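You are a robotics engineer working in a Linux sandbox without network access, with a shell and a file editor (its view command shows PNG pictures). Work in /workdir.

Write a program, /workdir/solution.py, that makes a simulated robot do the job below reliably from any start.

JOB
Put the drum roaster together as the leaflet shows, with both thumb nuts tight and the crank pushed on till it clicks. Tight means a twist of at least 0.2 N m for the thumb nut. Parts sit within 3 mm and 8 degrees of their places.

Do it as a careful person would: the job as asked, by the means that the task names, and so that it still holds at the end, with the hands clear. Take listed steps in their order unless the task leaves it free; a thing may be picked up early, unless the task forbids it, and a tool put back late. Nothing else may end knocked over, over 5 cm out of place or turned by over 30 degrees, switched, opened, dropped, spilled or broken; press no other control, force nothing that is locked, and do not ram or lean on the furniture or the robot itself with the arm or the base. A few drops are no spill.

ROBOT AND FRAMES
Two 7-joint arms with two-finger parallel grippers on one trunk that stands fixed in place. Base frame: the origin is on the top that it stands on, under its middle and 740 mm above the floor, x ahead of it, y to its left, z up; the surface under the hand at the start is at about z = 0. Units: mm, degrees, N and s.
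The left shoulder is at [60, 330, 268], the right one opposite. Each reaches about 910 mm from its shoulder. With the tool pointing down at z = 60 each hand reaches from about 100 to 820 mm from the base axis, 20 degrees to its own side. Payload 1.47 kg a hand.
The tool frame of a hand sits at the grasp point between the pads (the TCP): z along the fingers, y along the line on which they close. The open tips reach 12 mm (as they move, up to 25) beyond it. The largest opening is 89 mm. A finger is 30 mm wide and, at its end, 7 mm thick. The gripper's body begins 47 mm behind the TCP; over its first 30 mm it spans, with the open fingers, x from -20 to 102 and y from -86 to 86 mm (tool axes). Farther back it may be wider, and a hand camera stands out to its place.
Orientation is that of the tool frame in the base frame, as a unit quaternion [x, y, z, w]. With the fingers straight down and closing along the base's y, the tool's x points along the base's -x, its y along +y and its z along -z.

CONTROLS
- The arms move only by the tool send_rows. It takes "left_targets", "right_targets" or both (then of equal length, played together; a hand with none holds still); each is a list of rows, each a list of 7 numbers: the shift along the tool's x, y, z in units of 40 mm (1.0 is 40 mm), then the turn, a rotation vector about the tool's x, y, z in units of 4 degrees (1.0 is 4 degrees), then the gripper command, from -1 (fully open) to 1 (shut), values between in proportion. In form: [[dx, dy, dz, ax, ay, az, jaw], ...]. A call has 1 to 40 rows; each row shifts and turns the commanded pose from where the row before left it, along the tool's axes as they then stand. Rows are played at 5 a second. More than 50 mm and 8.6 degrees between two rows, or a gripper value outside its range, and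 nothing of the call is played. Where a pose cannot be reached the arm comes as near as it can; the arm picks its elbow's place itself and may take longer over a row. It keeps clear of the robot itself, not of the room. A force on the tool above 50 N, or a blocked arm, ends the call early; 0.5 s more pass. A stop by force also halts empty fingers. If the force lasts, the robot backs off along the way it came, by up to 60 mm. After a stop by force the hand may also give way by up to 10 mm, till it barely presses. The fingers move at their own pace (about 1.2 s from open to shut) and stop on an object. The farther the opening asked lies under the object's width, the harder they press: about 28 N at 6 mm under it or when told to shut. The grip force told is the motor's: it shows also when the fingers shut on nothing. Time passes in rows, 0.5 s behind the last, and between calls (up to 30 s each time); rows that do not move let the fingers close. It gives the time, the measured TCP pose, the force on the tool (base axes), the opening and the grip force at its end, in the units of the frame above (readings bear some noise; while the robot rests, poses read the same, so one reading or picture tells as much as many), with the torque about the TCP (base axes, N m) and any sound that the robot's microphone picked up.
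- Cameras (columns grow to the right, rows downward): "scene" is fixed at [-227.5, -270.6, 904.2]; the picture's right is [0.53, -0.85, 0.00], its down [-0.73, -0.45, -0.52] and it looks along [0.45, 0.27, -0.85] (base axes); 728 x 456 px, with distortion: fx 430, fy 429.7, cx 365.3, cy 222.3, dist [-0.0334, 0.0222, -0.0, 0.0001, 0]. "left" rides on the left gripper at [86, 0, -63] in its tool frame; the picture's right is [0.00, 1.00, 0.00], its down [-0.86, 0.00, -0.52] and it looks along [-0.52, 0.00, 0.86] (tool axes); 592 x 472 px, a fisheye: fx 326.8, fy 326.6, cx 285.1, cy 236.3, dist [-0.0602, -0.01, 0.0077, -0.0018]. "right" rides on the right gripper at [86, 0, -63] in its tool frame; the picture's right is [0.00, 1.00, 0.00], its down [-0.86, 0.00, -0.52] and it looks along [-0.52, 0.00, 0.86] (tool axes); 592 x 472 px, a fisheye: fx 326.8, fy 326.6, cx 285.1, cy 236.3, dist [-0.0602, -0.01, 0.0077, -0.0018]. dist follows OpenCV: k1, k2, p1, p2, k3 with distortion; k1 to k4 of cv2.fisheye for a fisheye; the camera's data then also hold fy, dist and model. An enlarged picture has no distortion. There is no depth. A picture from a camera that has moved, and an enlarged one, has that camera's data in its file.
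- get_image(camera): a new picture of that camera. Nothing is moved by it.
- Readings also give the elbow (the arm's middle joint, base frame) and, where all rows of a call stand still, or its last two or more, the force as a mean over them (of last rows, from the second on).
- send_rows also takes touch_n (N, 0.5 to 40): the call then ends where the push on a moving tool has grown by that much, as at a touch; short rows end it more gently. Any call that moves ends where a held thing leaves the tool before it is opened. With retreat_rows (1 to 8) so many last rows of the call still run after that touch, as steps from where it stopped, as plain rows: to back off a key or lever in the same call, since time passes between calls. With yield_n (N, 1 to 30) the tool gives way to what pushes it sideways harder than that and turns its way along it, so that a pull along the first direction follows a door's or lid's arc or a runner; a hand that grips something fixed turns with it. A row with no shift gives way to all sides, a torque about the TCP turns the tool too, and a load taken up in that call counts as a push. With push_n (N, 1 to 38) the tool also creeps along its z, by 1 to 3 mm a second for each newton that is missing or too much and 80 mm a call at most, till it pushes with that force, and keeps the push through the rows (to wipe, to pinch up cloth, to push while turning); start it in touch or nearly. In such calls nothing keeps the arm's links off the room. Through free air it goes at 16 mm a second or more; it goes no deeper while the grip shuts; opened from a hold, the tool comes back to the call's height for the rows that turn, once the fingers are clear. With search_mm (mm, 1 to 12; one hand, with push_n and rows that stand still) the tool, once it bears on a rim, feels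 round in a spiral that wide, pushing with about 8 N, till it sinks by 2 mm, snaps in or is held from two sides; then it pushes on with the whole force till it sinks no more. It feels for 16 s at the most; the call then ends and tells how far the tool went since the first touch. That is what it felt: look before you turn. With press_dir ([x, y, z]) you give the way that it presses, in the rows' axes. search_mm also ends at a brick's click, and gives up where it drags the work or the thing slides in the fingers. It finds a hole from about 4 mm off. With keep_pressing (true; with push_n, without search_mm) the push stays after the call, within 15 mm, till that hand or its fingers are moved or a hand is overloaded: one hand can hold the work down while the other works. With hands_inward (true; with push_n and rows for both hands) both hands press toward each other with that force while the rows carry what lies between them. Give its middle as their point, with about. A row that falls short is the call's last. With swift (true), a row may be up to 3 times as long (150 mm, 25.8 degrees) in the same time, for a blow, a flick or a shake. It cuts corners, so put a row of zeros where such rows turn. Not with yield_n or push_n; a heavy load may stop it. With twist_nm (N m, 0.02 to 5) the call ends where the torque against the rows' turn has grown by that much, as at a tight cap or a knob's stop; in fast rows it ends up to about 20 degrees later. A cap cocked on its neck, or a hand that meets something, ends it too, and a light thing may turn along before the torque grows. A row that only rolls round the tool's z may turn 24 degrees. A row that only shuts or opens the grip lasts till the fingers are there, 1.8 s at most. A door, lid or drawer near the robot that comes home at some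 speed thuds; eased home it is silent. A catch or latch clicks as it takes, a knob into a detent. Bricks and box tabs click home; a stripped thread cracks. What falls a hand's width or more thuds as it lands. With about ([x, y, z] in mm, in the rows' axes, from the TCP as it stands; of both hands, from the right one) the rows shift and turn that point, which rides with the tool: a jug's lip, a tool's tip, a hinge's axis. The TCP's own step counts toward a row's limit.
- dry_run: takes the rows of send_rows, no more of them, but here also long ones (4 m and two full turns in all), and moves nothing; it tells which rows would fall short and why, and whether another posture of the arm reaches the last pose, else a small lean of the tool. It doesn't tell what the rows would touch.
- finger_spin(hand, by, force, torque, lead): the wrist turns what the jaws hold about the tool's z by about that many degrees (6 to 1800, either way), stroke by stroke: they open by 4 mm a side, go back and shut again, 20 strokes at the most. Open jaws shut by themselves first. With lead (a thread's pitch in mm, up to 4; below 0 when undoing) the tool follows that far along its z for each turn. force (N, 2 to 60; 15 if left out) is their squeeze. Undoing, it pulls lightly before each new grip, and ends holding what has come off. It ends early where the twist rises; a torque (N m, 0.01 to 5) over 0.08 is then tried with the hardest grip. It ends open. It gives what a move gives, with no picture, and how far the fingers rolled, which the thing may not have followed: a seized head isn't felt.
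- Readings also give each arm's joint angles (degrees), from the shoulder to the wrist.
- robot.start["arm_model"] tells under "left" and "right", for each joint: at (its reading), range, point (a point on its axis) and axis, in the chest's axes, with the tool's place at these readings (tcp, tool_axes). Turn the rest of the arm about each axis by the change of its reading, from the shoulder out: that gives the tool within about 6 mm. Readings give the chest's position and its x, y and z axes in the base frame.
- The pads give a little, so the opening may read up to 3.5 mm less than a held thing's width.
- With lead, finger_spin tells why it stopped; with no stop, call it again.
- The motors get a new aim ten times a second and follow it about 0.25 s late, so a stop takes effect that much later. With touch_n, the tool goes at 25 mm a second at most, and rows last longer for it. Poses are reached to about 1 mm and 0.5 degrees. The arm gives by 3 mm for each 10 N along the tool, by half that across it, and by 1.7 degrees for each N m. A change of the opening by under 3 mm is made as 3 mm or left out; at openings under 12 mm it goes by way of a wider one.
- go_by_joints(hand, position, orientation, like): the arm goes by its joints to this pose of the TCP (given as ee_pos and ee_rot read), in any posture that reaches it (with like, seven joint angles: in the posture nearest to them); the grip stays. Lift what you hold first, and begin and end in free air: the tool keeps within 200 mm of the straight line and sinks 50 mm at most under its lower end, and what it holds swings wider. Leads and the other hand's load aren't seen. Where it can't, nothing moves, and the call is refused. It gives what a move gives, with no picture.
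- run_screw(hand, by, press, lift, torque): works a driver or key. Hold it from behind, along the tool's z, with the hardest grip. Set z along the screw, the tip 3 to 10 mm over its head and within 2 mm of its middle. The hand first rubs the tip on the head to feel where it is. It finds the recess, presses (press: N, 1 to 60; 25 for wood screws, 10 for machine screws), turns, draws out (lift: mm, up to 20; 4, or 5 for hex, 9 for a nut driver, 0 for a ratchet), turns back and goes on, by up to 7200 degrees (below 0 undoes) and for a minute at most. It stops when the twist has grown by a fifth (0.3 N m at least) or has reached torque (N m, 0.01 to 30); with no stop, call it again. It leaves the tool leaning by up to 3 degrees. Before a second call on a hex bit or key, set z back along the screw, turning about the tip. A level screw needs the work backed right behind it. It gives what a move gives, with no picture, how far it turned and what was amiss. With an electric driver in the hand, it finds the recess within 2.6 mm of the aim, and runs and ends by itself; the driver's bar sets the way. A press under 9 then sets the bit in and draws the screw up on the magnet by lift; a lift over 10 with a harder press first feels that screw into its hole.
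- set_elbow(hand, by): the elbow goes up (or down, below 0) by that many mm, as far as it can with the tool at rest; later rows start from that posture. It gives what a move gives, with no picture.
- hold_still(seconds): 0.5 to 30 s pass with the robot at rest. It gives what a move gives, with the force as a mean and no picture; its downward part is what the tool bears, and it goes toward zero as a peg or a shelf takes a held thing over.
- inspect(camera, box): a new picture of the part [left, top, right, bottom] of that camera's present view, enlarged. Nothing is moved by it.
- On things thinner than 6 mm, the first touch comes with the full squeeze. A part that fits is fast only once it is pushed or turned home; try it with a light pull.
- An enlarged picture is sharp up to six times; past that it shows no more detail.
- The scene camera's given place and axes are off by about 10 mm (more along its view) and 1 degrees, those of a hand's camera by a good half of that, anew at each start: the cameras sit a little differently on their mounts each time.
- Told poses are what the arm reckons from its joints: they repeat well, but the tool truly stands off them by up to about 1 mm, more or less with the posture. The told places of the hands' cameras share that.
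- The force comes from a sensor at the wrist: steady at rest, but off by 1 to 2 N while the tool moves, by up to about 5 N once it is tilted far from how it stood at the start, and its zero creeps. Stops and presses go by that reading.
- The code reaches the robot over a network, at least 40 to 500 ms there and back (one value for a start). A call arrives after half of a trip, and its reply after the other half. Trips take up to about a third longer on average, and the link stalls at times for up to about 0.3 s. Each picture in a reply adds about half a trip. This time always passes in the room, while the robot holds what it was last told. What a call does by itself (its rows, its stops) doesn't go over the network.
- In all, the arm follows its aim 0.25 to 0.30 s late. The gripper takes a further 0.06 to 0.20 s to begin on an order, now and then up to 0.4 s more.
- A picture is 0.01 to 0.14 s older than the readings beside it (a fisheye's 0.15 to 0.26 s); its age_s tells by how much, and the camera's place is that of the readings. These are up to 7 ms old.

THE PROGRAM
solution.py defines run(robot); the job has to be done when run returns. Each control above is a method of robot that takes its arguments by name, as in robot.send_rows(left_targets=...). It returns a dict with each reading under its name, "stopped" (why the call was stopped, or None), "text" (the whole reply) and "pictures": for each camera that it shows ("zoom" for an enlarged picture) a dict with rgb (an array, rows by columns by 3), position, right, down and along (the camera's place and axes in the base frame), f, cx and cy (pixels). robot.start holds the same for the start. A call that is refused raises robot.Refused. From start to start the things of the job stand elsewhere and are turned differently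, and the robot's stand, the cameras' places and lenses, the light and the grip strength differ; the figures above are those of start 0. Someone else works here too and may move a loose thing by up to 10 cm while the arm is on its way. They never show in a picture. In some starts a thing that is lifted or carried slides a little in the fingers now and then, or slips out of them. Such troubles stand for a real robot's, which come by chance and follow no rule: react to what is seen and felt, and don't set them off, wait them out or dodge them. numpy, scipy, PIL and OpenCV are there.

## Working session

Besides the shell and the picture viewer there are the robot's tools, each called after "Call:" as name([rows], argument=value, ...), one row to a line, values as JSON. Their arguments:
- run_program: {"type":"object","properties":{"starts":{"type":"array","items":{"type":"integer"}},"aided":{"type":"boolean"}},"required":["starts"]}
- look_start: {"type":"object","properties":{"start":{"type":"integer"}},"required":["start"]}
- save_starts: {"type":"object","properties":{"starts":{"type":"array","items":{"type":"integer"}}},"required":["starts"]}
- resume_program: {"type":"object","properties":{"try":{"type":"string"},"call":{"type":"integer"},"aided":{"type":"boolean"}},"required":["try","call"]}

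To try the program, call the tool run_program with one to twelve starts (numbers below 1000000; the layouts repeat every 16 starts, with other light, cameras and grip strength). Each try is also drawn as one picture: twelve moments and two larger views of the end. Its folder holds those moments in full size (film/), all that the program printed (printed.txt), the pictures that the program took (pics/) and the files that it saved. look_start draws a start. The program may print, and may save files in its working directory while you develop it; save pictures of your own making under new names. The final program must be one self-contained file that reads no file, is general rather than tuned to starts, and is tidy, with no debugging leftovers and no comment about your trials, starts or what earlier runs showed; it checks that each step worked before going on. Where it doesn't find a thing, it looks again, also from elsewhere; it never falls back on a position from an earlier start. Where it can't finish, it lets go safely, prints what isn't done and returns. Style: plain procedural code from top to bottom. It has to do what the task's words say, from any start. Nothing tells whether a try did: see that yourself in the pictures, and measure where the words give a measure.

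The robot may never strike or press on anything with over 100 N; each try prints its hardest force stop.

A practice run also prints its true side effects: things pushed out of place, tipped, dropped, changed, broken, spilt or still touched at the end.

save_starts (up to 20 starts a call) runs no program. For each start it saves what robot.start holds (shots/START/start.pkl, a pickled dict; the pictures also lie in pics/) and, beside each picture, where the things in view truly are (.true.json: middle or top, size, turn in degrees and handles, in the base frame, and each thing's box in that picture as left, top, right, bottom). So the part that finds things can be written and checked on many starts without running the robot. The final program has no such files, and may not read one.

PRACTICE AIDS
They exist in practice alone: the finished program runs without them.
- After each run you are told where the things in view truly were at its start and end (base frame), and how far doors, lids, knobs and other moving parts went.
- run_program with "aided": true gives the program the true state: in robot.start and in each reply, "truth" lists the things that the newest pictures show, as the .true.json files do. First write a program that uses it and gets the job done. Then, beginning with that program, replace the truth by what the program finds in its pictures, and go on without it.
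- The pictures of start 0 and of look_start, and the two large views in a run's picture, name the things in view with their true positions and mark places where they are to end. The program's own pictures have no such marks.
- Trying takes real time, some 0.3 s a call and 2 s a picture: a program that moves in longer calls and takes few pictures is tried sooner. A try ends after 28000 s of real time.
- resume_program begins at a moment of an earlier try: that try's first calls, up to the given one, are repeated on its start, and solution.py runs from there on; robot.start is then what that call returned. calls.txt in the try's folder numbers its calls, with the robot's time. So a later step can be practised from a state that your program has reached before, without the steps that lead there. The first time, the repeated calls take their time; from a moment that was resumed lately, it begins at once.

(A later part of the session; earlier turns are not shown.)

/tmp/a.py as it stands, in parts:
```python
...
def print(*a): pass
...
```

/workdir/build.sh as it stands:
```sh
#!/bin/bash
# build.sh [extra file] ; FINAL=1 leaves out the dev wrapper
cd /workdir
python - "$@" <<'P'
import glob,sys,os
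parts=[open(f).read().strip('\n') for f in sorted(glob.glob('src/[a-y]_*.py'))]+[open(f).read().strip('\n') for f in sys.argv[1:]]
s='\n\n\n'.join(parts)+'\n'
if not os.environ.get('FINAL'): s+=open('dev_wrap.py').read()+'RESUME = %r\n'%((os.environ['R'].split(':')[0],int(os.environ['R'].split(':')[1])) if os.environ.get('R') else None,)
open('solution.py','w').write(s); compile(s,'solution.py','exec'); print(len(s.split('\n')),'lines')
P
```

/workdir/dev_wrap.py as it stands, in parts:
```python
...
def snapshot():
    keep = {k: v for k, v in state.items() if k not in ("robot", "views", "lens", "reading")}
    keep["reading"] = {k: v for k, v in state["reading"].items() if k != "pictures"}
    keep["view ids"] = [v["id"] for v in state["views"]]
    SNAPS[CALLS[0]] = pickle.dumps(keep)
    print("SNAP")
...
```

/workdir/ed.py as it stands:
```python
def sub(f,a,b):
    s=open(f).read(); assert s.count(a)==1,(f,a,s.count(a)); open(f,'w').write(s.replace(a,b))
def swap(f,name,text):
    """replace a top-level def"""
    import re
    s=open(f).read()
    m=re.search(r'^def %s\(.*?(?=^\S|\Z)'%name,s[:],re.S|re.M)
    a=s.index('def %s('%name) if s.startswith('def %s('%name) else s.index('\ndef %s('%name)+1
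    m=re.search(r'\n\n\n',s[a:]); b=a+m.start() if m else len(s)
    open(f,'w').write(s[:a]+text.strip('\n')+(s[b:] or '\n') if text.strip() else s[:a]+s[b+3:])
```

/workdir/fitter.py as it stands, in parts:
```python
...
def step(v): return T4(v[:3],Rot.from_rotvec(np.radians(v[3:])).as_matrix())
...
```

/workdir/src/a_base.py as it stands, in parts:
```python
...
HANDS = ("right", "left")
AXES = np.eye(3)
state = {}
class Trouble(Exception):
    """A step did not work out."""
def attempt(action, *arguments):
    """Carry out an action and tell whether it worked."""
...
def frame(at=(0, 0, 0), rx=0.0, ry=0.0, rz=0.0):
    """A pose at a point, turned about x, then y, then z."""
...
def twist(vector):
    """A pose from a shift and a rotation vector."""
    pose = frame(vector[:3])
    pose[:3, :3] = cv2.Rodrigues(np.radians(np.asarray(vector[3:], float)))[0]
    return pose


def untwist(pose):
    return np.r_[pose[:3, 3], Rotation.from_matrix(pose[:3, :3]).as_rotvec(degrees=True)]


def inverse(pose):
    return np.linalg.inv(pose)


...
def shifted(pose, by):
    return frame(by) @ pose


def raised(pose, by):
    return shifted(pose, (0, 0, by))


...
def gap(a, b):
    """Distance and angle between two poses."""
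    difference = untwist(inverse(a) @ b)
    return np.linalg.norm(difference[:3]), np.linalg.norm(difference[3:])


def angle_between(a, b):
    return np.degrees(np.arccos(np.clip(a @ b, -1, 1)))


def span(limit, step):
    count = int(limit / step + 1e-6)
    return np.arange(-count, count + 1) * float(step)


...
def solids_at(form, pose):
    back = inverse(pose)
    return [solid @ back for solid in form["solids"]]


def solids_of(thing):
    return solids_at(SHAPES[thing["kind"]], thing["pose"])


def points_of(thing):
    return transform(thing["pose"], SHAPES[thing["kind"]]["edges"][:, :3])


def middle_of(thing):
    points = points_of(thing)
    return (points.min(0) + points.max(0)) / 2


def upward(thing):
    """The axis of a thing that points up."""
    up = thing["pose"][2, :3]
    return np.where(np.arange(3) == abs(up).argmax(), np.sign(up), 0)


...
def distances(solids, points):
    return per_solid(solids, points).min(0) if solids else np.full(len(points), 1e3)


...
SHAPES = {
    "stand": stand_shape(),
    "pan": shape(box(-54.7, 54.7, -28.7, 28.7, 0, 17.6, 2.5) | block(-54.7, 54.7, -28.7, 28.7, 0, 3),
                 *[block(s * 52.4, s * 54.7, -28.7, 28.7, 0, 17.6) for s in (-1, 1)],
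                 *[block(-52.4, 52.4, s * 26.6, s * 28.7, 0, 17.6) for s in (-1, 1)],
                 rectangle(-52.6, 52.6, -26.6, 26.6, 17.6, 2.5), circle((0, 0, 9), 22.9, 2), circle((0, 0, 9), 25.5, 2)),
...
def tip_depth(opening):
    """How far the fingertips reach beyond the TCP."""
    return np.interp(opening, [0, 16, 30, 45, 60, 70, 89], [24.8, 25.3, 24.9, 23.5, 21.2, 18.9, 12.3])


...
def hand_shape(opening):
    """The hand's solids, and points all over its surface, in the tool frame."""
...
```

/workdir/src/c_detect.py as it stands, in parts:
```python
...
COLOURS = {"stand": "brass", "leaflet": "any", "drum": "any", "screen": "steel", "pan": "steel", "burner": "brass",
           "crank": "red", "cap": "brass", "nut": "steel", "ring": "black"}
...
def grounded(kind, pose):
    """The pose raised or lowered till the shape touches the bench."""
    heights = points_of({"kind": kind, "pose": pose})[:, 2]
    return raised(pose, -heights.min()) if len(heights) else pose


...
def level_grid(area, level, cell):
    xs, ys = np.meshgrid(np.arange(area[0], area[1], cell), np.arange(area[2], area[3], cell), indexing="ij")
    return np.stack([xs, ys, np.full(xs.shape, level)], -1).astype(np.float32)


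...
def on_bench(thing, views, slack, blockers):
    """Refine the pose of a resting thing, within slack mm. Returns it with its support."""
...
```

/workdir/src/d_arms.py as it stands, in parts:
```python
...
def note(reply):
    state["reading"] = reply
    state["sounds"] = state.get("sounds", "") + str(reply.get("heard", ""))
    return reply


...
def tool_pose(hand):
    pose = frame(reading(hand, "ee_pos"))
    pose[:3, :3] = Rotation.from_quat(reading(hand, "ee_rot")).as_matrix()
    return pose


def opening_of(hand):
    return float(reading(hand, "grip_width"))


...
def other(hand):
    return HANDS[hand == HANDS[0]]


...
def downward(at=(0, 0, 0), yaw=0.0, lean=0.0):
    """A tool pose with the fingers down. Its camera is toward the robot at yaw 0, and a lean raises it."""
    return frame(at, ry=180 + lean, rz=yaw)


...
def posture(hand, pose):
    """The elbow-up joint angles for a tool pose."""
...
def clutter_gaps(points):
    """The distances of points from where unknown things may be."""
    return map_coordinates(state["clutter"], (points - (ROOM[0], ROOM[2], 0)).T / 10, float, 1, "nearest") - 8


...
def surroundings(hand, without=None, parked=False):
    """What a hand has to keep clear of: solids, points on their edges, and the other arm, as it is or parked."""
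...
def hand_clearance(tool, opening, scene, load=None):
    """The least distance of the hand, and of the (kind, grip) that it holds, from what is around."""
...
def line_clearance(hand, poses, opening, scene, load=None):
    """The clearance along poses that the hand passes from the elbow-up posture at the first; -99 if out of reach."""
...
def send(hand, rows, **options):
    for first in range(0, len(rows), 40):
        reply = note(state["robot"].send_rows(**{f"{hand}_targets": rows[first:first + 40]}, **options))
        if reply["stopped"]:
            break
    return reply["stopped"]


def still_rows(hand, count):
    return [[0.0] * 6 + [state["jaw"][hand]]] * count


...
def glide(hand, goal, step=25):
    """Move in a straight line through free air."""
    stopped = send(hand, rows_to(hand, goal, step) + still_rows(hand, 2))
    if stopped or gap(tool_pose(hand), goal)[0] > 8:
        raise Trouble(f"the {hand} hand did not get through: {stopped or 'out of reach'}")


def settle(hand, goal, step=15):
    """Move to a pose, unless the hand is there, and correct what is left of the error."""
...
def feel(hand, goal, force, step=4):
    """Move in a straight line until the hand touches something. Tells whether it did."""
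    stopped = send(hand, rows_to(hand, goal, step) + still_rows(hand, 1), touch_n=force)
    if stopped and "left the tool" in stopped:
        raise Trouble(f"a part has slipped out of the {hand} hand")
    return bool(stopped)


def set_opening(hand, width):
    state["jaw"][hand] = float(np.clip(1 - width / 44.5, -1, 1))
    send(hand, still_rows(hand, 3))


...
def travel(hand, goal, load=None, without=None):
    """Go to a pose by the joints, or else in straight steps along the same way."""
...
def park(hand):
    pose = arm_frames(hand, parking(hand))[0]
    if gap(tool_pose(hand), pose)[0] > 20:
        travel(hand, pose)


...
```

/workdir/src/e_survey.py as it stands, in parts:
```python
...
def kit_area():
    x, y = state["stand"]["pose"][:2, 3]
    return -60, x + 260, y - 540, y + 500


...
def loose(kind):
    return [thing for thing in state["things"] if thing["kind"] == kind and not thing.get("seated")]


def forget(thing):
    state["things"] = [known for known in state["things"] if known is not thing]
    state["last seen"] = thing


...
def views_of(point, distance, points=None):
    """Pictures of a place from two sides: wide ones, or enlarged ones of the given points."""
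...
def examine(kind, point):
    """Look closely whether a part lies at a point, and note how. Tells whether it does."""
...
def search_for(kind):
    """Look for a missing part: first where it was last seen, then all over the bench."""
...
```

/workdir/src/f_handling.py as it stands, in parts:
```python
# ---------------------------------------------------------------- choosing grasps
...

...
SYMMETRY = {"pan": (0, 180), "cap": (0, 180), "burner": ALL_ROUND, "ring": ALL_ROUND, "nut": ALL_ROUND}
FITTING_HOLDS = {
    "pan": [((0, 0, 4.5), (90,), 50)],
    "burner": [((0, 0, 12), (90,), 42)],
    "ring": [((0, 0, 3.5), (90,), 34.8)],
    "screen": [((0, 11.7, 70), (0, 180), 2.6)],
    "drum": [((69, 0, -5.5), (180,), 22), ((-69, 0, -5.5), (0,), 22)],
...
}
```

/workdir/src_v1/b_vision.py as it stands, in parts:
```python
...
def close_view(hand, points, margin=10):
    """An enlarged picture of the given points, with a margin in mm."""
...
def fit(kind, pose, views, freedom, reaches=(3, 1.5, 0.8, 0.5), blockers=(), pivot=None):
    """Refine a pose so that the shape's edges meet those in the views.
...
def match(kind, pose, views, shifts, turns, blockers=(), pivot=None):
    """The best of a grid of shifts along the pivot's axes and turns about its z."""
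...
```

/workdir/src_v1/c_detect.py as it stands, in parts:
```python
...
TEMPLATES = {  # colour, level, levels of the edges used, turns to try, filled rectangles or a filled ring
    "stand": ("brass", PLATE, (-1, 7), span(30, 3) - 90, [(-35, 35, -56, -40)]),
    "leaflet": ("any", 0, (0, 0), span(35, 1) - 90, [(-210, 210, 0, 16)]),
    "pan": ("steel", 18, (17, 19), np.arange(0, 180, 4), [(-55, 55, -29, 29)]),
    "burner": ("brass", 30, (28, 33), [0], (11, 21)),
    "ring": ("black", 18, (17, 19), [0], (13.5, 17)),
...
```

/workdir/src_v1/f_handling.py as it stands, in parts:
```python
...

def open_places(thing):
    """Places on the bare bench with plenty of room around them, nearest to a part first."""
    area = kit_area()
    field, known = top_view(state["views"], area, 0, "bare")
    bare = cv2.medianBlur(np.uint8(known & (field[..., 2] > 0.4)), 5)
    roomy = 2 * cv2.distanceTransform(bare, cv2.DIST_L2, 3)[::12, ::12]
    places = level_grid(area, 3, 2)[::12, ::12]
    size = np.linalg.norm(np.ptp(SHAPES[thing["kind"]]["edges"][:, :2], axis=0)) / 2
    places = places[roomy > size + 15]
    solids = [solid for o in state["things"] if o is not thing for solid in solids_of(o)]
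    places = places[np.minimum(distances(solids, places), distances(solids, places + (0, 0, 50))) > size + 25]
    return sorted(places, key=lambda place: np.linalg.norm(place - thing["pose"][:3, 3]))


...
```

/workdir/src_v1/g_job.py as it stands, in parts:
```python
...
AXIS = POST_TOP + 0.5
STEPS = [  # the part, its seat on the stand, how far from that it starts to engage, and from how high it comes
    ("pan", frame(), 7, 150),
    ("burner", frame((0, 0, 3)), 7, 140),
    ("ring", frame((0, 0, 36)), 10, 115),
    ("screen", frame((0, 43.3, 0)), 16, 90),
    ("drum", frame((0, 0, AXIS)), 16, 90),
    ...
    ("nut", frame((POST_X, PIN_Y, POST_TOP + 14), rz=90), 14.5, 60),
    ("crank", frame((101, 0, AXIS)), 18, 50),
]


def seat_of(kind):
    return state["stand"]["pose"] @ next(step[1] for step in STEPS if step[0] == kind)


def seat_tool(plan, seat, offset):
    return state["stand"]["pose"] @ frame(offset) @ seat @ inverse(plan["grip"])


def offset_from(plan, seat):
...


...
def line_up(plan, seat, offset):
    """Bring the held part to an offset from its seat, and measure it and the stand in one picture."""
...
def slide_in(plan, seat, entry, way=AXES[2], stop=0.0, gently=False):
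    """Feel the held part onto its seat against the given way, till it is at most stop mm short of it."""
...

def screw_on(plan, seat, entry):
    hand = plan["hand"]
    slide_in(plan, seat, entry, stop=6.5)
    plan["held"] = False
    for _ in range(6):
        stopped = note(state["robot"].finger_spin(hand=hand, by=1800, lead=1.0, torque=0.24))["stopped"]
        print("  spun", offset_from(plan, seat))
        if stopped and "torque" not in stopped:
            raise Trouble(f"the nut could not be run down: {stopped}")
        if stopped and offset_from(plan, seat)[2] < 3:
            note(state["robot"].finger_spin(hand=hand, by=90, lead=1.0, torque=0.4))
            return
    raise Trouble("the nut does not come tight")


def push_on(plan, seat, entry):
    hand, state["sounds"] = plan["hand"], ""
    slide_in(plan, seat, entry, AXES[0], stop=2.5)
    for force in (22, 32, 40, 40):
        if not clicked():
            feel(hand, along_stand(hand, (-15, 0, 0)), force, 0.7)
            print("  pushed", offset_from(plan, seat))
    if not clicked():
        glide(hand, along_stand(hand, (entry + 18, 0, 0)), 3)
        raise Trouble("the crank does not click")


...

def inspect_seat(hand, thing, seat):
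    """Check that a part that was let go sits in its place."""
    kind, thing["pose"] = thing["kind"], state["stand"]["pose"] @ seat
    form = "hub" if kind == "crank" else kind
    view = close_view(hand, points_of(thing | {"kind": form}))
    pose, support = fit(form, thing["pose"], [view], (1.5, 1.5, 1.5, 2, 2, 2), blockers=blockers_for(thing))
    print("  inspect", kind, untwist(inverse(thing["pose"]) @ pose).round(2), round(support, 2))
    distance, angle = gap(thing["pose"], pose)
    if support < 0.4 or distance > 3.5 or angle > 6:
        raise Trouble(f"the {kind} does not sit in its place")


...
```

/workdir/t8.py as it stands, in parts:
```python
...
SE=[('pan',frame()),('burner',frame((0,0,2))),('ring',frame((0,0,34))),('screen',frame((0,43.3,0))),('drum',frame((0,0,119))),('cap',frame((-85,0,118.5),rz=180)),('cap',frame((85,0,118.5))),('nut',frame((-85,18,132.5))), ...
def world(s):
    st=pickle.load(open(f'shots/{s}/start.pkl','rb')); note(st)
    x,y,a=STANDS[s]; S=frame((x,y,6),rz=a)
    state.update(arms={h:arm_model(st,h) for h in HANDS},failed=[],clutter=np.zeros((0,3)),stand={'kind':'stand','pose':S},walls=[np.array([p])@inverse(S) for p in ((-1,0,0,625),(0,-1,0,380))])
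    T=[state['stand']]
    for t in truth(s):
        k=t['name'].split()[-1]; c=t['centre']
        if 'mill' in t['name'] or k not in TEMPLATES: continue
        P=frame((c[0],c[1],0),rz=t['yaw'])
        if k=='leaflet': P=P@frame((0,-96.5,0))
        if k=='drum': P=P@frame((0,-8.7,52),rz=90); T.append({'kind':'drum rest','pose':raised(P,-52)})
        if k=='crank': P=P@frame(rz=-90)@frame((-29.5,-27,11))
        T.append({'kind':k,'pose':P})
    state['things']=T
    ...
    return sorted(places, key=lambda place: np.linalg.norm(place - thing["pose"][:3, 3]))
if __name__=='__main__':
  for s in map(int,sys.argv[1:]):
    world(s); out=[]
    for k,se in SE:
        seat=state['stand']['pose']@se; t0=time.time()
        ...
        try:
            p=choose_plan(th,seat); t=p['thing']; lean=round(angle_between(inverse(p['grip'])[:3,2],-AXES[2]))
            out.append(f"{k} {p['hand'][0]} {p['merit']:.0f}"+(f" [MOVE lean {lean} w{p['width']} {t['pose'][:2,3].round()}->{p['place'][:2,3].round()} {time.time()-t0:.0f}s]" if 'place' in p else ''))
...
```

```bash
cd /workdir && cat >> src/f_handling.py <<'E'
OTHER_HOLDS = {
    "pan": [((x, 0, 3), (0, 180), 58) for x in (0, 25)] + [((53.8, 0, 5), (90, 270), 2.4)],
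    "screen": [((x, 11.7, 70), (0, 180), 2.6) for x in (-35, 35)] + [((x, -8, 70), (90, 270), 2.6) for x in (-60.7, 60.7)],
    "cap": [((0, 0, 2.5), (90,), 16)],
    "crank": [((30, 54, -8.5), (0, 180), 21), ((10.5, 0, -8.5), (90, 270), 21), ((30, 54, -8.5), (90, 270), 58)],
}
TOPPLED_HOLDS = {  # a point between the fingers, the part's axis along which they close, and its width there
    "pan": [((x, 0, 9), 1, 58) for x in (-30, 30)] + [((x, 0, 21.5), 0, 2.4) for x in (-53.6, 53.6)],
    "burner": [((0, 0, 17), 1, 42)],
    "ring": [((0, 0, 9), 1, 34.8)],
    "screen": [((x, -9, 70), 0, 2.6) for x in (-60.5, 60.5)],
    "cap": [((0, 0, 7), 1, 54)] + [((0, y, 7), 0, 16) for y in (-16, 16)],
    "nut": [((0, 0, 9), 1, 25)],
    "crank": [((35, 54, 0), 1, 21)],
}
HOVER, PLAY = 70.0, 12.0


def toppled(thing):
    """The crank can be fitted from either of its flat sides; the other parts have to be upright."""
    side = upward(thing)[2]
    return side == 0 or side < 0 and thing["kind"] != "crank"


def upright_grasps(thing, holds, lean):
    """Grasps of an upright part, with the low corner of the fingertips close to each hold's spot."""
    up, corner = upward(thing), 12 * np.clip(lean / 30, -1, 1)
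    lift = (15 - abs(corner)) * np.sin(np.radians(abs(lean)))
    return [(np.diag([1, 1, up[2], 1]) @ raised(downward(spot, yaw, lean), lift) @ frame((corner, 0, -tip_depth(width)))
             @ np.diag([1, up[2], 1, 1]), width, up) for spot, yaws, width in holds for yaw in yaws]


def toppled_grasps(thing, lean, turning):
    """Grasps of a toppled part. For turning it by a quarter, the fingertips stay off the bench before and after."""
    kind, up, grasps = thing["kind"], upward(thing), []
    cos, sin = np.cos(np.radians(lean)), np.sin(np.radians(abs(lean)))
    for (point, axis, width), sign in itertools.product(TOPPLED_HOLDS[kind], (1, -1)):
        aside = sign * np.cross(AXES[axis], up)
        if aside.any() and (aside[2] > up[2] or not turning):
            plane = np.c_[up, aside]
            floors = ((SHAPES[kind]["edges"][:, :3] - point) @ plane).min(0) + (1.5, -1.5 if turning else -99)
            tip = point + plane @ np.maximum((-8 * cos, -8 * sin), floors + (15 * sin, 15 * cos))
            x, z = np.copysign(1, lean) * plane @ (sin, -cos), plane @ (-cos, -sin)
            tool = np.r_[np.c_[x, np.cross(z, x), z, tip - tip_depth(width) * z], [(0, 0, 0, 1)]]
            grasps.append((tool, width, aside if turning else up))
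    return grasps


def load_of(plan):
    return plan["thing"]["kind"], plan["grip"]


def pick_clearance(plan, pose, scene):
    """How much room there is to come down on a part at a pose, and to lift it."""
    hand, opening = plan["hand"], plan["width"] + PLAY
    poses = [pose @ inverse(plan["grip"]) @ frame((0, 0, -back)) for back in np.linspace(HOVER, 0, 4)]
    least = hand_clearance(poses[-1], opening, scene)
    if least > 1:
        least = line_clearance(hand, poses, opening, scene)
    if least > 1:
        least = min(least, *[hand_clearance(p, plan["width"], scene, load_of(plan)) + 4 for p in poses[:-1]])
    return least


def by_merit(plans, bonus=0):
    return sorted((plan | {"merit": plan["merit"] + bonus} for plan in plans), key=lambda plan: -plan["merit"])


def plans_for(thing, grasps, seat=None):
    """The ways to pick a part up, roomiest first. With a seat, only those in which the hand can reach that too."""
    form, plans = SHAPES[thing["kind"]], []
    spins = SYMMETRY.get(thing["kind"], (0,)) if upward(thing)[2] else (0,)
    for hand in HANDS:
        scene = surroundings(hand, thing, parked=True)
        for tool, width, up in grasps:
            fingers = solids_at(hand_shape(round(width + PLAY)), tool)
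            if seat is None and distances(fingers, form["edges"][:, :3]).min() < 0.8:
                continue
            if seat is not None and any(posture(hand, raised(seat @ tool, z)) is None for z in (0, 100)):
                continue
            for spin in spins:
                plan = {"thing": thing, "hand": hand, "grip": inverse(tool), "tool": tool, "width": width, "up": up,
                        "origin": thing["pose"] @ frame(rz=spin)}
                room = pick_clearance(plan, plan["origin"], scene)
                if room > 2:
                    joints = posture(hand, plan["origin"] @ tool)
                    strain = 99 if joints is None else abs(joints[3] - 135) / 15 + max(0, abs(joints[6]) - 110) / 20
                    failures = sum(h == hand and max(gap(p, plan["origin"] @ tool)) < 12 for h, p in state["tried"])
                    plans.append(plan | {"merit": min(room, 15) - strain - 8 * failures})
    return by_merit(plans)


def useful_plans(thing, seat):
    """The ways to pick a part up that suit its seat or, if it has toppled, that turn it."""
    if toppled(thing):
        return by_merit(plans_for(thing, toppled_grasps(thing, 60, True) + toppled_grasps(thing, -30, True)), 3)
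    seat = seat @ frame(rx=90 - 90 * upward(thing)[2])
    grasps = upright_grasps(thing, FITTING_HOLDS[thing["kind"]], 0)
    return [plan | {"seat": seat} for plan in plans_for(thing, grasps, state["stand"]["pose"] @ seat)]


def any_plans(thing, enough):
    """Ways to pick a part up in any hold, with the hand leaning no more than it must."""
    holds, plans = FITTING_HOLDS[thing["kind"]] + OTHER_HOLDS.get(thing["kind"], []), []
    for lean in (0, 15, -15, 25, -25, 35, 45, 55):
        if not any(plan["merit"] > enough for plan in plans):
            grasps = toppled_grasps(thing, lean, False) if toppled(thing) else upright_grasps(thing, holds, lean)
            plans += by_merit(plans_for(thing, grasps), -abs(lean) / 8)
    return by_merit(plans)


def open_poses(plan, up):
    """Poses on the bench for a part with the given axis up, with plenty of room around them, nearest first."""
    thing, shoulder = plan["thing"], state["arms"][plan["hand"]]["shoulder"]
    tilted = plan["origin"][:3, :3] @ up
    turn = np.cross(tilted, AXES[2]) * angle_between(tilted, AXES[2]) / max(np.hypot(*tilted[:2]), 1e-9)
    lying = thing | {"pose": grounded(thing["kind"], twist(np.r_[0, 0, 0, turn]) @ plan["origin"])}
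    middle = middle_of(lying) * (1, 1, 0)
    size = np.linalg.norm((points_of(lying) - middle)[:, :2], axis=1).max()
    places = level_grid((110, *kit_area()[1:]), 3, 24).reshape(-1, 3)
    solids = [solid for o in state["things"] if o is not thing for solid in solids_of(o)]
    room = np.min([distances(solids, places), distances(solids, places + (0, 0, 50)), clutter_gaps(places)], 0)
    places = places[(room > size + 25) & (abs(np.linalg.norm((places - shoulder)[:, :2], axis=1) - 425) < 175)]
    places = sorted(places, key=lambda place: np.linalg.norm(place - plan["origin"][:3, 3]))
    return [frame((*place[:2], 0), rz=turn) @ shifted(lying["pose"], -middle)
            for place in places[:30] + places[30::6] for turn in (0, 45, -45, 90, -90, 135, -135, 180)]


def better_place(plan, seat):
    """A pose on the bench where a held part can be put down and then taken in a useful way; None if there is none."""
    thing = plan["thing"]
    pose, present = thing["pose"], state["things"]
    scene, places = surroundings(plan["hand"], thing, parked=True), open_poses(plan, plan["up"])
    state["things"] = present + [{"kind": kind, "pose": seat_of(kind)} for kind in ("screen", "drum") if loose(kind)]
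    try:
        for place in places:
            thing["pose"] = place
            if pick_clearance(plan, raised(place, 3), scene) > 11 and any(p["merit"] > 8 for p in useful_plans(thing, seat)):
                return place
    finally:
        thing["pose"], state["things"] = pose, present
    return None


def first_workable(plans, seat):
    """The first plan that leads to the seat or to a better place on the bench; None if there is none."""
    for plan in plans:
        if "seat" in plan:
            return plan
        place = better_place(plan, seat)
        if place is not None:
            return plan | {"place": place}
    return None


def choose_plan(things, seat):
    """A useful way to pick one of the parts up, or else one to move it to a better place first."""
    useful = by_merit([plan for thing in things for plan in useful_plans(thing, seat)[:5]])
    plan = first_workable([plan for plan in useful if plan["merit"] > 0], seat)
    if plan is None:
        moves = [plan for thing in things if thing["kind"] != "drum" for plan in any_plans(thing, 9)[:6]]
        plan = first_workable(by_merit([plan for plan in useful if plan["merit"] <= 0] + by_merit(moves, -2)), seat)
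    if plan is None:
        raise Trouble(f"there is no room to grasp the {things[0]['kind']}")
    return plan


# ---------------------------------------------------------------- picking up and putting down

def blockers_for(thing):
    return [solid for o in state["things"] if o is not thing and gap(o["pose"], thing["pose"])[0] < 350
            for solid in solids_of(o)]


def sight(hand, thing, slack):
    """Measure closely where a part stands, within slack mm of where it was."""
    view = close_view(hand, points_of(thing), slack + 6)
    pose, support = on_bench(thing, [view], slack, blockers_for(thing))
    print("  sight", thing["kind"], untwist(inverse(thing["pose"]) @ pose).round(2), round(support, 2))
    if support < 0.42:
        raise Trouble(f"the {thing['kind']} is not where it was")
    thing["pose"] = pose


def take_hold(plan):
    hand, thing, width = plan["hand"], plan["thing"], plan["width"]

    def tool(back):
        return thing["pose"] @ plan["tool"] @ frame((0, 0, -back))

    state["tried"].append((hand, tool(0)))
    park(other(hand))
    set_opening(hand, width + PLAY)
    travel(hand, tool(HOVER))
    state["plan"] = plan
    for back, slack in ((25, 9), (0, 3)):
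        sight(hand, thing, slack)
        if feel(hand, tool(back), 6, 5) or gap(tool_pose(hand), tool(back))[0] > 3:
            raise Trouble(f"the fingers did not get to the {thing['kind']}")
    if thing["kind"] == "drum":
        glide(hand, tool(0) @ frame((-2.5, 0, 0)), 2)
    set_opening(hand, 0)
    if not max(width - 3.5, 0.5) < opening_of(hand) < width + 2:
        raise Trouble(f"the {thing['kind']} was not grasped properly")
    grip = inverse(plan["tool"])
    plan.update(held=True, grip=shifted(grip, (inverse(tool_pose(hand)) @ thing["pose"] - grip)[:3, 3] * (1, 0, 1)))


def pick_up(plan):
    hand, plan["thing"]["pose"] = plan["hand"], plan["origin"]
    take_hold(plan)
    start, plan["origin"] = tool_pose(hand), plan["thing"]["pose"]
    glide(hand, raised(start, 8), 4)
    glide(hand, start @ frame((0, 0, -HOVER)), 15)
    check_grip(plan)


def holding(plan):
    return plan.get("held") and opening_of(plan["hand"]) > plan["width"] / 4


def measure_grip(plan, view=None):
    """Measure how the part sits in the hand, where it may have slid. Tells whether it was seen there."""
    hand, thing = plan["hand"], plan["thing"]
    kind, tool = thing["kind"], tool_pose(hand)
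    thing["pose"] = tool @ plan["grip"]
    views, blockers = [view or close_view(hand, points_of(thing), 16)], blockers_for(thing)
    pads = tool @ frame((0, 0, tip_depth(plan["width"]) - 6), rx=90)
    pose, support = fit(kind, thing["pose"], views, (0.7, 0.5, 0.5, 0.5, 1, 1.5), (2, 1.2, 0.8, 0.5), blockers, pads)
    turns = span(24 if support > 0.3 else 90, 3)
    slid = match(kind, thing["pose"], views, (span(12, 1.5), span(12, 1.5), [0]), turns, blockers, pads)
    slid, slid_support = fit(kind, slid, views, (2, 2, 0.5, 0.5, 1, 3), (2, 1.2, 0.8, 0.5), blockers, pads)
    print("  grip", kind, untwist(inverse(pads) @ pose @ inverse(thing["pose"]) @ pads).round(2), round(support, 2), untwist(inverse(pads) @ slid @ inverse(thing["pose"]) @ pads).round(1), round(slid_support, 2))
    if slid_support > support + 0.08:
        pose, support = slid, slid_support
    if support > 0.35:
        thing["pose"], plan["grip"] = pose, inverse(tool) @ pose
    return support > 0.35


def check_grip(plan, view=None):
    kind = plan["thing"]["kind"]
    if not holding(plan) or not measure_grip(plan, view):
        raise Trouble(f"the {kind} has slipped")
    if max(gap(inverse(plan["grip"]), plan["tool"])) > 12:
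        raise Trouble(f"the {kind} has slid too far in the fingers")


def let_go(plan, back):
    hand, plan["held"] = plan["hand"], False
    set_opening(hand, opening_of(hand) + 5)
    glide(hand, tool_pose(hand) @ frame((0, 0, -back)), 15)


def put_down(plan, place):
    hand, thing = plan["hand"], plan["thing"]
    travel(hand, raised(place, 3) @ inverse(plan["grip"]) @ frame((0, 0, -HOVER)), load_of(plan), thing)
    measure_grip(plan)
    tool = place @ inverse(plan["grip"])
    if not feel(hand, raised(tool, 6), 6, 5):
        feel(hand, raised(tool, -8), 3, 1)
    if not holding(plan):
        raise Trouble(f"the {thing['kind']} has slipped")
    thing["pose"] = place
    let_go(plan, HOVER)
    sight(hand, thing, 6)
    state["plan"] = None


def set_aside(plan):
    """Put a held part back where it came from, or else on an open place. Tells whether it stands there."""
    places = open_poses(plan, upward({"pose": plan["origin"]}))
    return any(holding(plan) and attempt(put_down, plan, place) for place in [plan["origin"]] + places[::19])


def back_off(hand):
    """Open the fingers a little and draw the hand back till it is clear of everything."""
    set_opening(hand, opening_of(hand) + 5)
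    for _ in range(4):
        if tool_pose(hand)[2, 3] < 130 or hand_clearance(tool_pose(hand), opening_of(hand), surroundings(hand)) < 15:
            glide(hand, tool_pose(hand) @ frame((0, 0, -40)), 15)
E
python - <<'E'
from ed import *
f='src/g_job.py'
swap(f,'screw_on','''
def screw_on(plan, seat, entry):
    hand = plan["hand"]
    if offset_from(plan, seat)[2] > 8:
        slide_in(plan, seat, entry, stop=6.5)
    height = offset_from(plan, seat) * AXES[2]
    plan.update(held=False, grip=inverse(plan["tool"]))
    if max(gap(tool_pose(hand), seat_tool(plan, seat, height))) > 1.8:
        set_opening(hand, plan["width"] + PLAY)
        settle(hand, seat_tool(plan, seat, height))
    for _ in range(6):
        stopped = note(state["robot"].finger_spin(hand=hand, by=1800, lead=1.0, torque=0.24))["stopped"]
        print("  spun", offset_from(plan, seat))
        if stopped and "torque" not in stopped:
            raise Trouble(f"the nut could not be run down: {stopped}")
        if stopped and offset_from(plan, seat)[2] < 3:
            note(state["robot"].finger_spin(hand=hand, by=90, lead=1.0, torque=0.4))
            return
    raise Trouble("the nut does not come tight")
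''')
sub(f,'''    slide_in(plan, seat, entry, AXES[0], stop=2.5)
''','''    if offset_from(plan, seat)[0] > 8:
        slide_in(plan, seat, entry, AXES[0], stop=2.5)
''')
s=open(f).read(); s=s[:s.index('def inspect_seat')]+'''def in_place(plan, pose):
    distance, angle = gap(state["stand"]["pose"] @ plan["seat"], pose)
    return distance < 3.5 and angle < 6


def finish(plan):
    """Bring a held part home, let it go, and check that it sits in its place."""
    (kind, _, entry, height), thing = steps_left()[0], plan["thing"]
    {"drum": lay_drum, "nut": screw_on, "crank": push_on}.get(kind, slide_in)(plan, plan["seat"], entry)
    thing.update(kind=SEATED_FORMS.get(kind, kind), pose=state["stand"]["pose"] @ plan["seat"])
    plan["home"] = True
    let_go(plan, height)
    view = close_view(plan["hand"], points_of(thing))
    pose, support = fit(thing["kind"], thing["pose"], [view], (1.5, 1.5, 1.5, 2, 2, 2), blockers=blockers_for(thing))
    print("  inspect", kind, untwist(inverse(thing["pose"]) @ pose).round(2), round(support, 2))
    if support < 0.4 or not in_place(plan, pose):
        raise Trouble(f"the {kind} does not sit in its place")
    thing["seated"], state["plan"] = True, None


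def fetch(kind, seat):
    """Pick a part up in the way that its seat needs, after moving or turning it where that is necessary."""
    for _ in range(7):
        if not loose(kind):
            search_for(kind)
        plan = choose_plan(loose(kind), seat)
        print(kind, plan["hand"], plan["width"], round(plan["merit"]), "place" in plan and (plan["place"][:3, 3], plan["up"]))
        was_toppled = toppled(plan["thing"])
        pick_up(plan)
        if "seat" in plan:
            return plan
        put_down(plan, plan["place"])
        if was_toppled:
            forget(plan["thing"])
            examine(kind, middle_of(plan["thing"]))
        snapshot()
    raise Trouble(f"the {kind} cannot be taken in the way that its seat needs")


def free_hemmed_in():
    """Move the small parts that the screen and the drum, once they are on the stand, would put out of reach."""
    for thing in loose("cap") + loose("nut") + loose("crank"):
        present, seat = state["things"], inverse(state["stand"]["pose"]) @ seat_of(thing["kind"])
        state["things"] = [o | {"pose": seat_of(o["kind"])} if o["kind"] in ("screen", "drum") else o for o in present]
        later = max([plan["merit"] for plan in any_plans(thing, 0)], default=-99)
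        state["things"] = present
        plan = first_workable(any_plans(thing, 9)[:6], seat) if later <= 0 else None
        print("later", thing["kind"], round(later), plan and round(plan["merit"]))
        if plan and plan["merit"] > later + 2:
            pick_up(plan)
            put_down(plan, plan["place"])


def next_step():
    kind, seat, entry, height = steps_left()[0]
    if kind == "screen":
        free_hemmed_in()
    plan = fetch(kind, seat)
    hand, above = plan["hand"], ((entry + 14) * (kind == "crank"), 0, height)
    state["stand"]["pose"] = state["stand"][hand]
    travel(hand, seat_tool(plan, plan["seat"], above), load_of(plan), plan["thing"])
    line_up(plan, plan["seat"], above)
    finish(plan)


def found_on_seat(plan):
    """Look from two sides whether a part that is no longer held is on its seat, or on the way into it."""
    (kind, _, entry, _), thing = steps_left()[0], plan["thing"]
    seated = {"kind": SEATED_FORMS.get(kind, kind), "pose": state["stand"]["pose"] @ plan["seat"]}
    if np.linalg.norm((seated["pose"] - thing["pose"])[:2, 3]) > 40:
        return False
    views, blockers = views_of(middle_of(seated), 240, points_of(seated)), blockers_for(thing)
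    shifts = [span(3, 1.5)] * 3
    shifts[0 if kind == "crank" else 2] = np.arange(0, entry + 4, 1.5)
    pose = match(seated["kind"], seated["pose"], views, shifts, [0], blockers)
    pose, support = fit(seated["kind"], pose, views, (2, 2, 2, 4, 4, 3), blockers=blockers)
    print("on seat", kind, untwist(inverse(seated["pose"]) @ pose).round(2), round(support, 2))
    if support > 0.42:
        thing.update(seated, pose=pose)
    return support > 0.42


def release(plan):
    """Put down what is still in the hand, and draw the hand back. Tells whether the part's place is known."""
    hand, thing = plan["hand"], plan["thing"]
    send(hand, still_rows(hand, 5))
    if holding(plan) and set_aside(plan):
        return True
    if holding(plan):
        attempt(feel, hand, raised(tool_pose(hand), -tool_pose(hand)[2, 3]), 4)
    if plan.get("held"):
        thing["pose"], plan["held"] = tool_pose(hand) @ plan["grip"], False
    attempt(back_off, hand)
    return False


def recover(plan):
    """After trouble with a part: free the hand and find the part again. If it is on its seat, go on from there."""
    kind, thing, state["plan"] = steps_left()[0][0], plan["thing"], None
    if release(plan):
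        return
    if "seat" not in plan or not found_on_seat(plan):
        forget(thing)
        search_for(kind if "seat" in plan else thing["kind"])
    elif in_place(plan, thing["pose"]) and (plan.get("home") or kind not in ("nut", "crank")):
        thing["seated"] = True
    else:
        state["plan"] = plan
        take_hold(plan)
        finish(plan)


def run(robot):
    setbacks = 0 if attempt(begin, robot) else SETBACKS
    while steps_left() and setbacks < SETBACKS:
        snapshot()
        setbacks += not (attempt(recover, state["plan"]) if state["plan"] else attempt(next_step))
    if state["plan"]:
        attempt(release, state["plan"])
    for hand in HANDS:
        attempt(park, hand)
    if steps_left():
        print("Not done:", ", ".join(step[0] for step in steps_left()))
'''
s=s.replace('''    ("crank", frame((101, 0, AXIS)), 18, 50),
]
''','''    ("crank", frame((101, 0, AXIS)), 18, 50),
]
SEATED_FORMS = {"crank": "hub"}  # the crank's arm swings down once it is let go
SETBACKS = 14


def steps_left():
    return STEPS[sum("seated" in thing for thing in state["things"]):]
''')
open(f,'w').write(s)
sub('t8.py',"failed=[],clutter=np.zeros((0,3))","tried=[],clutter=np.full((1,1,1),250)")
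sub('t8.py',"k not in TEMPLATES","k not in COLOURS or k=='stand'")
s=open('t8.py').read(); s=s[:s.index('def open_places')]+s[s.index("if __name__"):]
s=s.replace("p=choose_plan(th,seat)","p=choose_plan(th,se)").replace("for k,se in SE:","for k,se,_,_ in STEPS:")
open('t8.py','w').write(s)
E
./build.sh; (python t8.py 0 1 2 3 4 5 6 7 > /tmp/o1 2>&1 & python t8.py 8 9 10 11 12 13 14 15 > /tmp/o2 2>&1; wait); cat /tmp/o1 /tmp/o2
```

```text
1842 lines
0 pan r 8, burner l 7 [MOVE lean 25 w42 [248. 265.]->[326. 273.] 5s], ring r 7 [MOVE lean 25 w34.8 [  62. -173.]->[134. -87.] 6s], screen r 14, drum r 11, cap l 8 [MOVE lean 25 w54 [214. 364.]->[302. 393.] 2s], cap FAIL, nut l 14, nut r 3, crank r -0 [MOVE lean 25 w21 [ 315. -139.]->[ 146. -110.] 5s]
1 pan l 6, burner l 12, ring r 7 [MOVE lean 15 w34.8 [ 134. -537.]->[ 158. -565.] 2s], screen l 15, drum r 11, cap r 14, cap l 11 [MOVE lean 15 w16 [383. -12.]->[398.  11.] 3s], nut l 10, nut l 9, crank r 9 [MOVE lean 15 w58 [ 205. -374.]->[ 277. -464.] 1s]
2 pan l 5, burner l 14, ring r 13, screen r 14, drum r 11, cap r 10 [MOVE lean 0 w16 [426.  70.]->[422.  79.] 3s], cap r -1 [MOVE lean 25 w54 [307.  31.]->[254.  55.] 3s], nut r 14, nut r 9, crank r 7 [MOVE lean 25 w21 [ 149. -399.]->[ 220. -519.] 1s]
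3 pan l 14, burner l 13, ring r 12, screen l 15, drum r 10, cap r 14, cap l 4 [MOVE lean 0 w16 [450. -11.]->[446.  89.] 3s], nut r 7 [MOVE lean 25 w25 [ 138. -233.]->[182. -79.] 25s], nut l 2 [MOVE lean 25 w25 [241. -15.]->[206.  -7.] 13s], crank r 7 [MOVE lean 25 w21 [ 121. -402.]->[ 168. -548.] 0s]
4 pan r 5, burner l 12, ring l 2 [MOVE lean 55 w34.8 [ 101. -227.]->[206.  35.] 16s], screen l 14, drum r 10, cap l 10 [MOVE lean 15 w16 [322.  35.]->[326.  59.] 4s], cap l 4 [MOVE lean 35 w16 [141. -20.]->[182.  11.] 5s], nut l 7, nut l 8 [MOVE lean 15 w25 [ 186. -214.]->[ 158. -133.] 24s], crank r 5 [MOVE lean 25 w21 [ -10. -225.]->[169. -46.] 5s]
5 pan l 15, burner r 14, ring r 7 [MOVE lean 25 w34.8 [ 201. -321.]->[ 326. -362.] 6s], screen l 11 [MOVE lean 0 w2.6 [246. 323.]->[326. 334.] 0s], drum r 11, cap r 11 [MOVE lean 0 w16 [332. 166.]->[326. 166.] 4s], cap FAIL, nut r 15, nut l 8 [MOVE lean 15 w25 [ 55. 153.]->[158.  94.] 5s], crank r 13
6 pan l 14, burner r 9 [MOVE lean 15 w42 [260. 270.]->[254. 228.] 2s], ring r 8 [MOVE lean 15 w34.8 [ 249. -455.]->[ 278. -468.] 2s], screen l 11, drum r 11, cap l 15, cap l -1 [MOVE lean 25 w54 [488.  26.]->[470. 108.] 3s], nut l 13, nut l 7, crank r 8 [MOVE lean 15 w58 [ 159. -263.]->[126. -99.] 0s]
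7 pan l 13, burner r 14, ring l -2 [MOVE lean 55 w34.8 [ 190. -353.]->[ 182. -188.] 4s], screen r 15, drum r 11, cap r 14, cap r 14, nut r 15, nut l 8 [MOVE lean 25 w25 [ 112. -216.]->[ 182. -188.] 3s], crank r 12
8 pan r 12 [MOVE lean 0 w2.4 [163. 174.]->[ 350. -340.] 1s], burner r 13, ring r 5, screen l 14, drum r 10, cap l 13, cap l 8 [MOVE lean 25 w16 [202. 254.]->[326. 284.] 2s], nut l 13, nut l 8, crank r 7 [MOVE lean 25 w21 [ 172. -360.]->[ 289. -445.] 1s]
9 pan r 11, burner l 15, ring r 15, screen l 9 [MOVE lean 15 w2.6 [ 41. 158.]->[110. -90.] 2s], drum r 11, cap r 14, cap r 13, nut r 10 [MOVE lean 15 w25 [138.  29.]->[158.  30.] 14s], nut FAIL, crank r 12
10 pan l 9 [MOVE lean 15 w2.4 [ 90. 122.]->[302. 409.] 3s], burner l 14, ring r 8 [MOVE lean 25 w34.8 [ 238. -345.]->[ 326. -335.] 5s], screen l 13, drum r 10, cap r 15, cap l 7, nut l 15, nut l 7 [MOVE lean 25 w25 [190. 313.]->[302. 265.] 2s], crank l 10 [MOVE lean 0 w58 [209. -63.]->[ 206. -102.] 4s]
11 pan l 12 [MOVE lean 0 w2.4 [ 139. -184.]->[ 158. -149.] 5s], burner l 14, ring r 14, screen r 1, drum r 11, cap l 14, cap l 2 [MOVE lean 55 w16 [122.  -9.]->[182.  -5.] 5s], nut l 15, nut r 15, crank r 15
12 pan r 14, burner l 14, ring r 14, screen l 14, drum r 12, cap l 13, cap FAIL, nut l 13, nut r 9 [MOVE lean 15 w25 [227. 272.]->[230. 227.] 1s], crank r 15
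13 pan r 6, burner l 5, ring r 8 [MOVE lean 25 w34.8 [  86. -181.]->[134. -88.] 7s], screen l 15, drum r 11, cap l 13, cap r 9 [MOVE lean 15 w16 [169. 227.]->[206. 200.] 5s], nut l 14, nut l 13, crank l 4 [MOVE lean 45 w22 [ 173. -345.]->[ 216. -228.] 3s]
14 pan r 6 [MOVE lean 25 w58 [124.  46.]->[134. 122.] 14s], burner l 12, ring l 15, screen l 10 [MOVE lean 0 w2.6 [221. 432.]->[230. 530.] 1s], drum r 12, cap l 13, cap l 3 [MOVE lean 35 w54 [180. 222.]->[326. 314.] 4s], nut l 0, nut l -0 [MOVE lean 25 w25 [261. 263.]->[326. 314.] 15s], crank l 7 [MOVE lean 15 w21 [ 112. -106.]->[172. -59.] 4s]
15 pan l 4, burner r 7 [MOVE lean 25 w42 [164. 237.]->[134. 121.] 16s], ring l 4, screen l 12, drum r 11, cap l 14, cap l 13, nut r 14, nut l 12, crank l 10 [MOVE lean 15 w58 [  82. -188.]->[127. -97.] 6s]
```

Call:
run_program(starts=[6,32,33,34,35], aided=true)

```text
start 6: the program ran to its end; ended at 1315 s after 483 calls; force stops 0; side effects: none; picture: runs/022_start6/film.png
truly, at the start (base frame, mm): chaff pan middle [169.0, -3.0, 9.0], turned 69.0 degrees; spirit burner middle [260.0, 270.0, 21.0], turned -179.0 degrees; flame ring middle [249.0, -455.0, 9.0], turned 132.0 degrees; wind screen middle [331.0, 101.0, 48.0], turned -179.0 degrees; roasting drum middle [390.0, -273.0, 52.0], turned -102.0 degrees; bearing cap middle [488.0, 26.0, 7.0], turned -74.0 degrees; bearing cap middle [460.0, 104.0, 7.0], turned -118.0 degrees; thumb nut middle [326.0, 169.0, 7.0], turned -68.0 degrees; thumb nut middle [199.0, -202.0, 7.0], turned -30.0 degrees; roaster crank middle [193.0, -283.0, 11.0], turned 17.0 degrees; drum rest middle [382.0, -271.0, 6.0], turned -102.0 degrees; leaflet middle [642.0, -44.0, 133.0], turned -88.0 degrees
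truly, at the end (base frame, mm): chaff pan middle [370.0, -70.0, 15.0], turned -87.0 degrees; spirit burner middle [370.0, -70.0, 30.0], turned 38.0 degrees; flame ring middle [370.0, -70.0, 51.0], turned 45.0 degrees; wind screen middle [413.0, -68.0, 54.0], turned -86.0 degrees; roasting drum middle [370.0, -78.0, 125.0], turned 3.0 degrees; bearing cap middle [375.0, -155.0, 132.0], turned -87.0 degrees; bearing cap middle [365.0, 15.0, 132.0], turned 93.0 degrees; thumb nut middle [383.0, 16.0, 146.0], turned 34.0 degrees; thumb nut middle [392.0, -154.0, 146.0], turned -152.0 degrees; roaster crank middle [372.0, -201.0, 98.0], turned -177.0 degrees

start 32: the program ran to its end; ended at 1111 s after 516 calls; force stops 0; side effects: none; picture: runs/022_start32/film.png
truly, at the start (base frame, mm): chaff pan middle [160.0, 42.0, 9.0], turned 153.0 degrees; spirit burner middle [248.0, 265.0, 21.0], turned 89.0 degrees; flame ring middle [62.0, -173.0, 9.0], turned 135.0 degrees; wind screen middle [265.0, 147.0, 48.0], turned 87.0 degrees; roasting drum middle [322.0, -201.0, 52.0], turned -96.0 degrees; bearing cap middle [476.0, 43.0, 7.0], turned 68.0 degrees; bearing cap middle [214.0, 364.0, 7.0], turned 22.0 degrees; thumb nut middle [461.0, 375.0, 7.0], turned -46.0 degrees; thumb nut middle [113.0, 129.0, 7.0], turned 17.0 degrees; roaster crank middle [352.0, -153.0, 11.0], turned 27.0 degrees; drum rest middle [313.0, -200.0, 6.0], turned -96.0 degrees; leaflet middle [620.0, -22.0, 133.0], turned -96.0 degrees; mill crank middle [427.0, 476.0, 15.0], turned -6.0 degrees; wooden crank grip middle [306.0, 489.0, 19.0], turned -96.0 degrees
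truly, at the end (base frame, mm): chaff pan middle [349.0, -3.0, 15.0], turned -96.0 degrees; spirit burner middle [349.0, -3.0, 30.0], turned -168.0 degrees; flame ring middle [349.0, -2.0, 51.0], turned -80.0 degrees; wind screen middle [392.0, -7.0, 54.0], turned -96.0 degrees; roasting drum middle [348.0, -11.0, 125.0], turned -6.0 degrees; bearing cap middle [358.0, 82.0, 132.0], turned 84.0 degrees; bearing cap middle [341.0, -88.0, 132.0], turned -96.0 degrees; thumb nut middle [376.0, 80.0, 146.0], turned -58.0 degrees; thumb nut middle [358.0, -89.0, 146.0], turned 78.0 degrees; roaster crank middle [336.0, -132.0, 98.0], turned -6.0 degrees

start 33: the program ran to its end; ended at 1099 s after 434 calls; force stops 0; side effects: none; picture: runs/022_start33/film.png
truly, at the start (base frame, mm): chaff pan middle [154.0, -6.0, 9.0], turned 79.0 degrees; spirit burner middle [171.0, -163.0, 21.0], turned 89.0 degrees; flame ring middle [134.0, -537.0, 9.0], turned -177.0 degrees; wind screen middle [401.0, 61.0, 48.0], turned -9.0 degrees; roasting drum middle [373.0, -415.0, 52.0], turned -77.0 degrees; bearing cap middle [284.0, 131.0, 7.0], turned -20.0 degrees; bearing cap middle [383.0, -12.0, 7.0], turned -24.0 degrees; thumb nut middle [259.0, -69.0, 7.0], turned -164.0 degrees; thumb nut middle [230.0, -131.0, 7.0], turned -20.0 degrees; roaster crank middle [194.0, -413.0, 11.0], turned -58.0 degrees; leaflet middle [571.0, -121.0, 133.0], turned -94.0 degrees
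truly, at the end (base frame, mm): chaff pan middle [351.0, -169.0, 15.0], turned -95.0 degrees; spirit burner middle [351.0, -169.0, 30.0], turned -6.0 degrees; flame ring middle [351.0, -169.0, 51.0], turned 50.0 degrees; wind screen middle [394.0, -173.0, 54.0], turned -95.0 degrees; roasting drum middle [350.0, -176.0, 125.0], turned -5.0 degrees; bearing cap middle [358.0, -84.0, 132.0], turned 85.0 degrees; bearing cap middle [344.0, -254.0, 132.0], turned -95.0 degrees; thumb nut middle [376.0, -86.0, 146.0], turned 107.0 degrees; thumb nut middle [361.0, -255.0, 146.0], turned -10.0 degrees; roaster crank middle [335.0, -298.0, 98.0], turned 175.0 degrees

start 34: the program ran to its end; ended at 1196 s after 444 calls; force stops 0; side effects: none; picture: runs/022_start34/film.png
truly, at the start (base frame, mm): chaff pan middle [147.0, -150.0, 9.0], turned -49.0 degrees; spirit burner middle [424.0, 247.0, 21.0], turned -113.0 degrees; flame ring middle [348.0, -425.0, 9.0], turned 88.0 degrees; wind screen middle [206.0, 26.0, 48.0], turned -120.0 degrees; roasting drum middle [389.0, -312.0, 52.0], turned -75.0 degrees; bearing cap middle [307.0, 31.0, 7.0], turned 139.0 degrees; bearing cap middle [426.0, 70.0, 7.0], turned -144.0 degrees; thumb nut middle [287.0, 117.0, 7.0], turned 141.0 degrees; thumb nut middle [158.0, 150.0, 7.0], turned 167.0 degrees; roaster crank middle [185.0, -381.0, 11.0], turned 74.0 degrees; leaflet middle [581.0, -2.0, 133.0], turned -86.0 degrees; drum rest middle [380.0, -315.0, 6.0], turned -75.0 degrees
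truly, at the end (base frame, mm): chaff pan middle [359.0, -101.0, 15.0], turned 94.0 degrees; spirit burner middle [359.0, -100.0, 30.0], turned -18.0 degrees; wind screen middle [402.0, -97.0, 54.0], turned -86.0 degrees; roasting drum middle [359.0, -109.0, 125.0], turned 4.0 degrees; bearing cap middle [365.0, -185.0, 132.0], turned -85.0 degrees; bearing cap middle [353.0, -16.0, 132.0], turned 94.0 degrees; thumb nut middle [370.0, -15.0, 146.0], turned -120.0 degrees; thumb nut middle [383.0, -184.0, 146.0], turned -2.0 degrees; roaster crank middle [365.0, -231.0, 98.0], turned -176.0 degrees

start 35: the program ran to its end; ended at 1122 s after 445 calls; force stops 0; side effects: none; picture: runs/022_start35/film.png
truly, at the start (base frame, mm): chaff pan middle [164.0, -11.0, 9.0], turned 74.0 degrees; spirit burner middle [301.0, 232.0, 21.0], turned -113.0 degrees; flame ring middle [427.0, -126.0, 9.0], turned -92.0 degrees; wind screen middle [435.0, 189.0, 48.0], turned -46.0 degrees; roasting drum middle [300.0, -244.0, 52.0], turned -95.0 degrees; bearing cap middle [450.0, -11.0, 7.0], turned -24.0 degrees; bearing cap middle [194.0, 166.0, 7.0], turned -29.0 degrees; thumb nut middle [138.0, -233.0, 7.0], turned 85.0 degrees; thumb nut middle [241.0, -15.0, 7.0], turned 108.0 degrees; roaster crank middle [161.0, -400.0, 11.0], turned 51.0 degrees; leaflet middle [591.0, -87.0, 133.0], turned -96.0 degrees; drum rest middle [292.0, -243.0, 6.0], turned -95.0 degrees
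truly, at the end (base frame, mm): chaff pan middle [327.0, -60.0, 15.0], turned -94.0 degrees; spirit burner middle [327.0, -59.0, 30.0], turned 132.0 degrees; flame ring middle [327.0, -59.0, 51.0], turned -87.0 degrees; wind screen middle [371.0, -64.0, 54.0], turned -95.0 degrees; roasting drum middle [326.0, -67.0, 125.0], turned -4.0 degrees; bearing cap middle [321.0, -144.0, 132.0], turned 86.0 degrees; bearing cap middle [334.0, 26.0, 132.0], turned -94.0 degrees; thumb nut middle [351.0, 24.0, 146.0], turned -151.0 degrees; thumb nut middle [338.0, -145.0, 146.0], turned -76.0 degrees; roaster crank middle [310.0, -188.0, 99.0], turned 176.0 degrees
```

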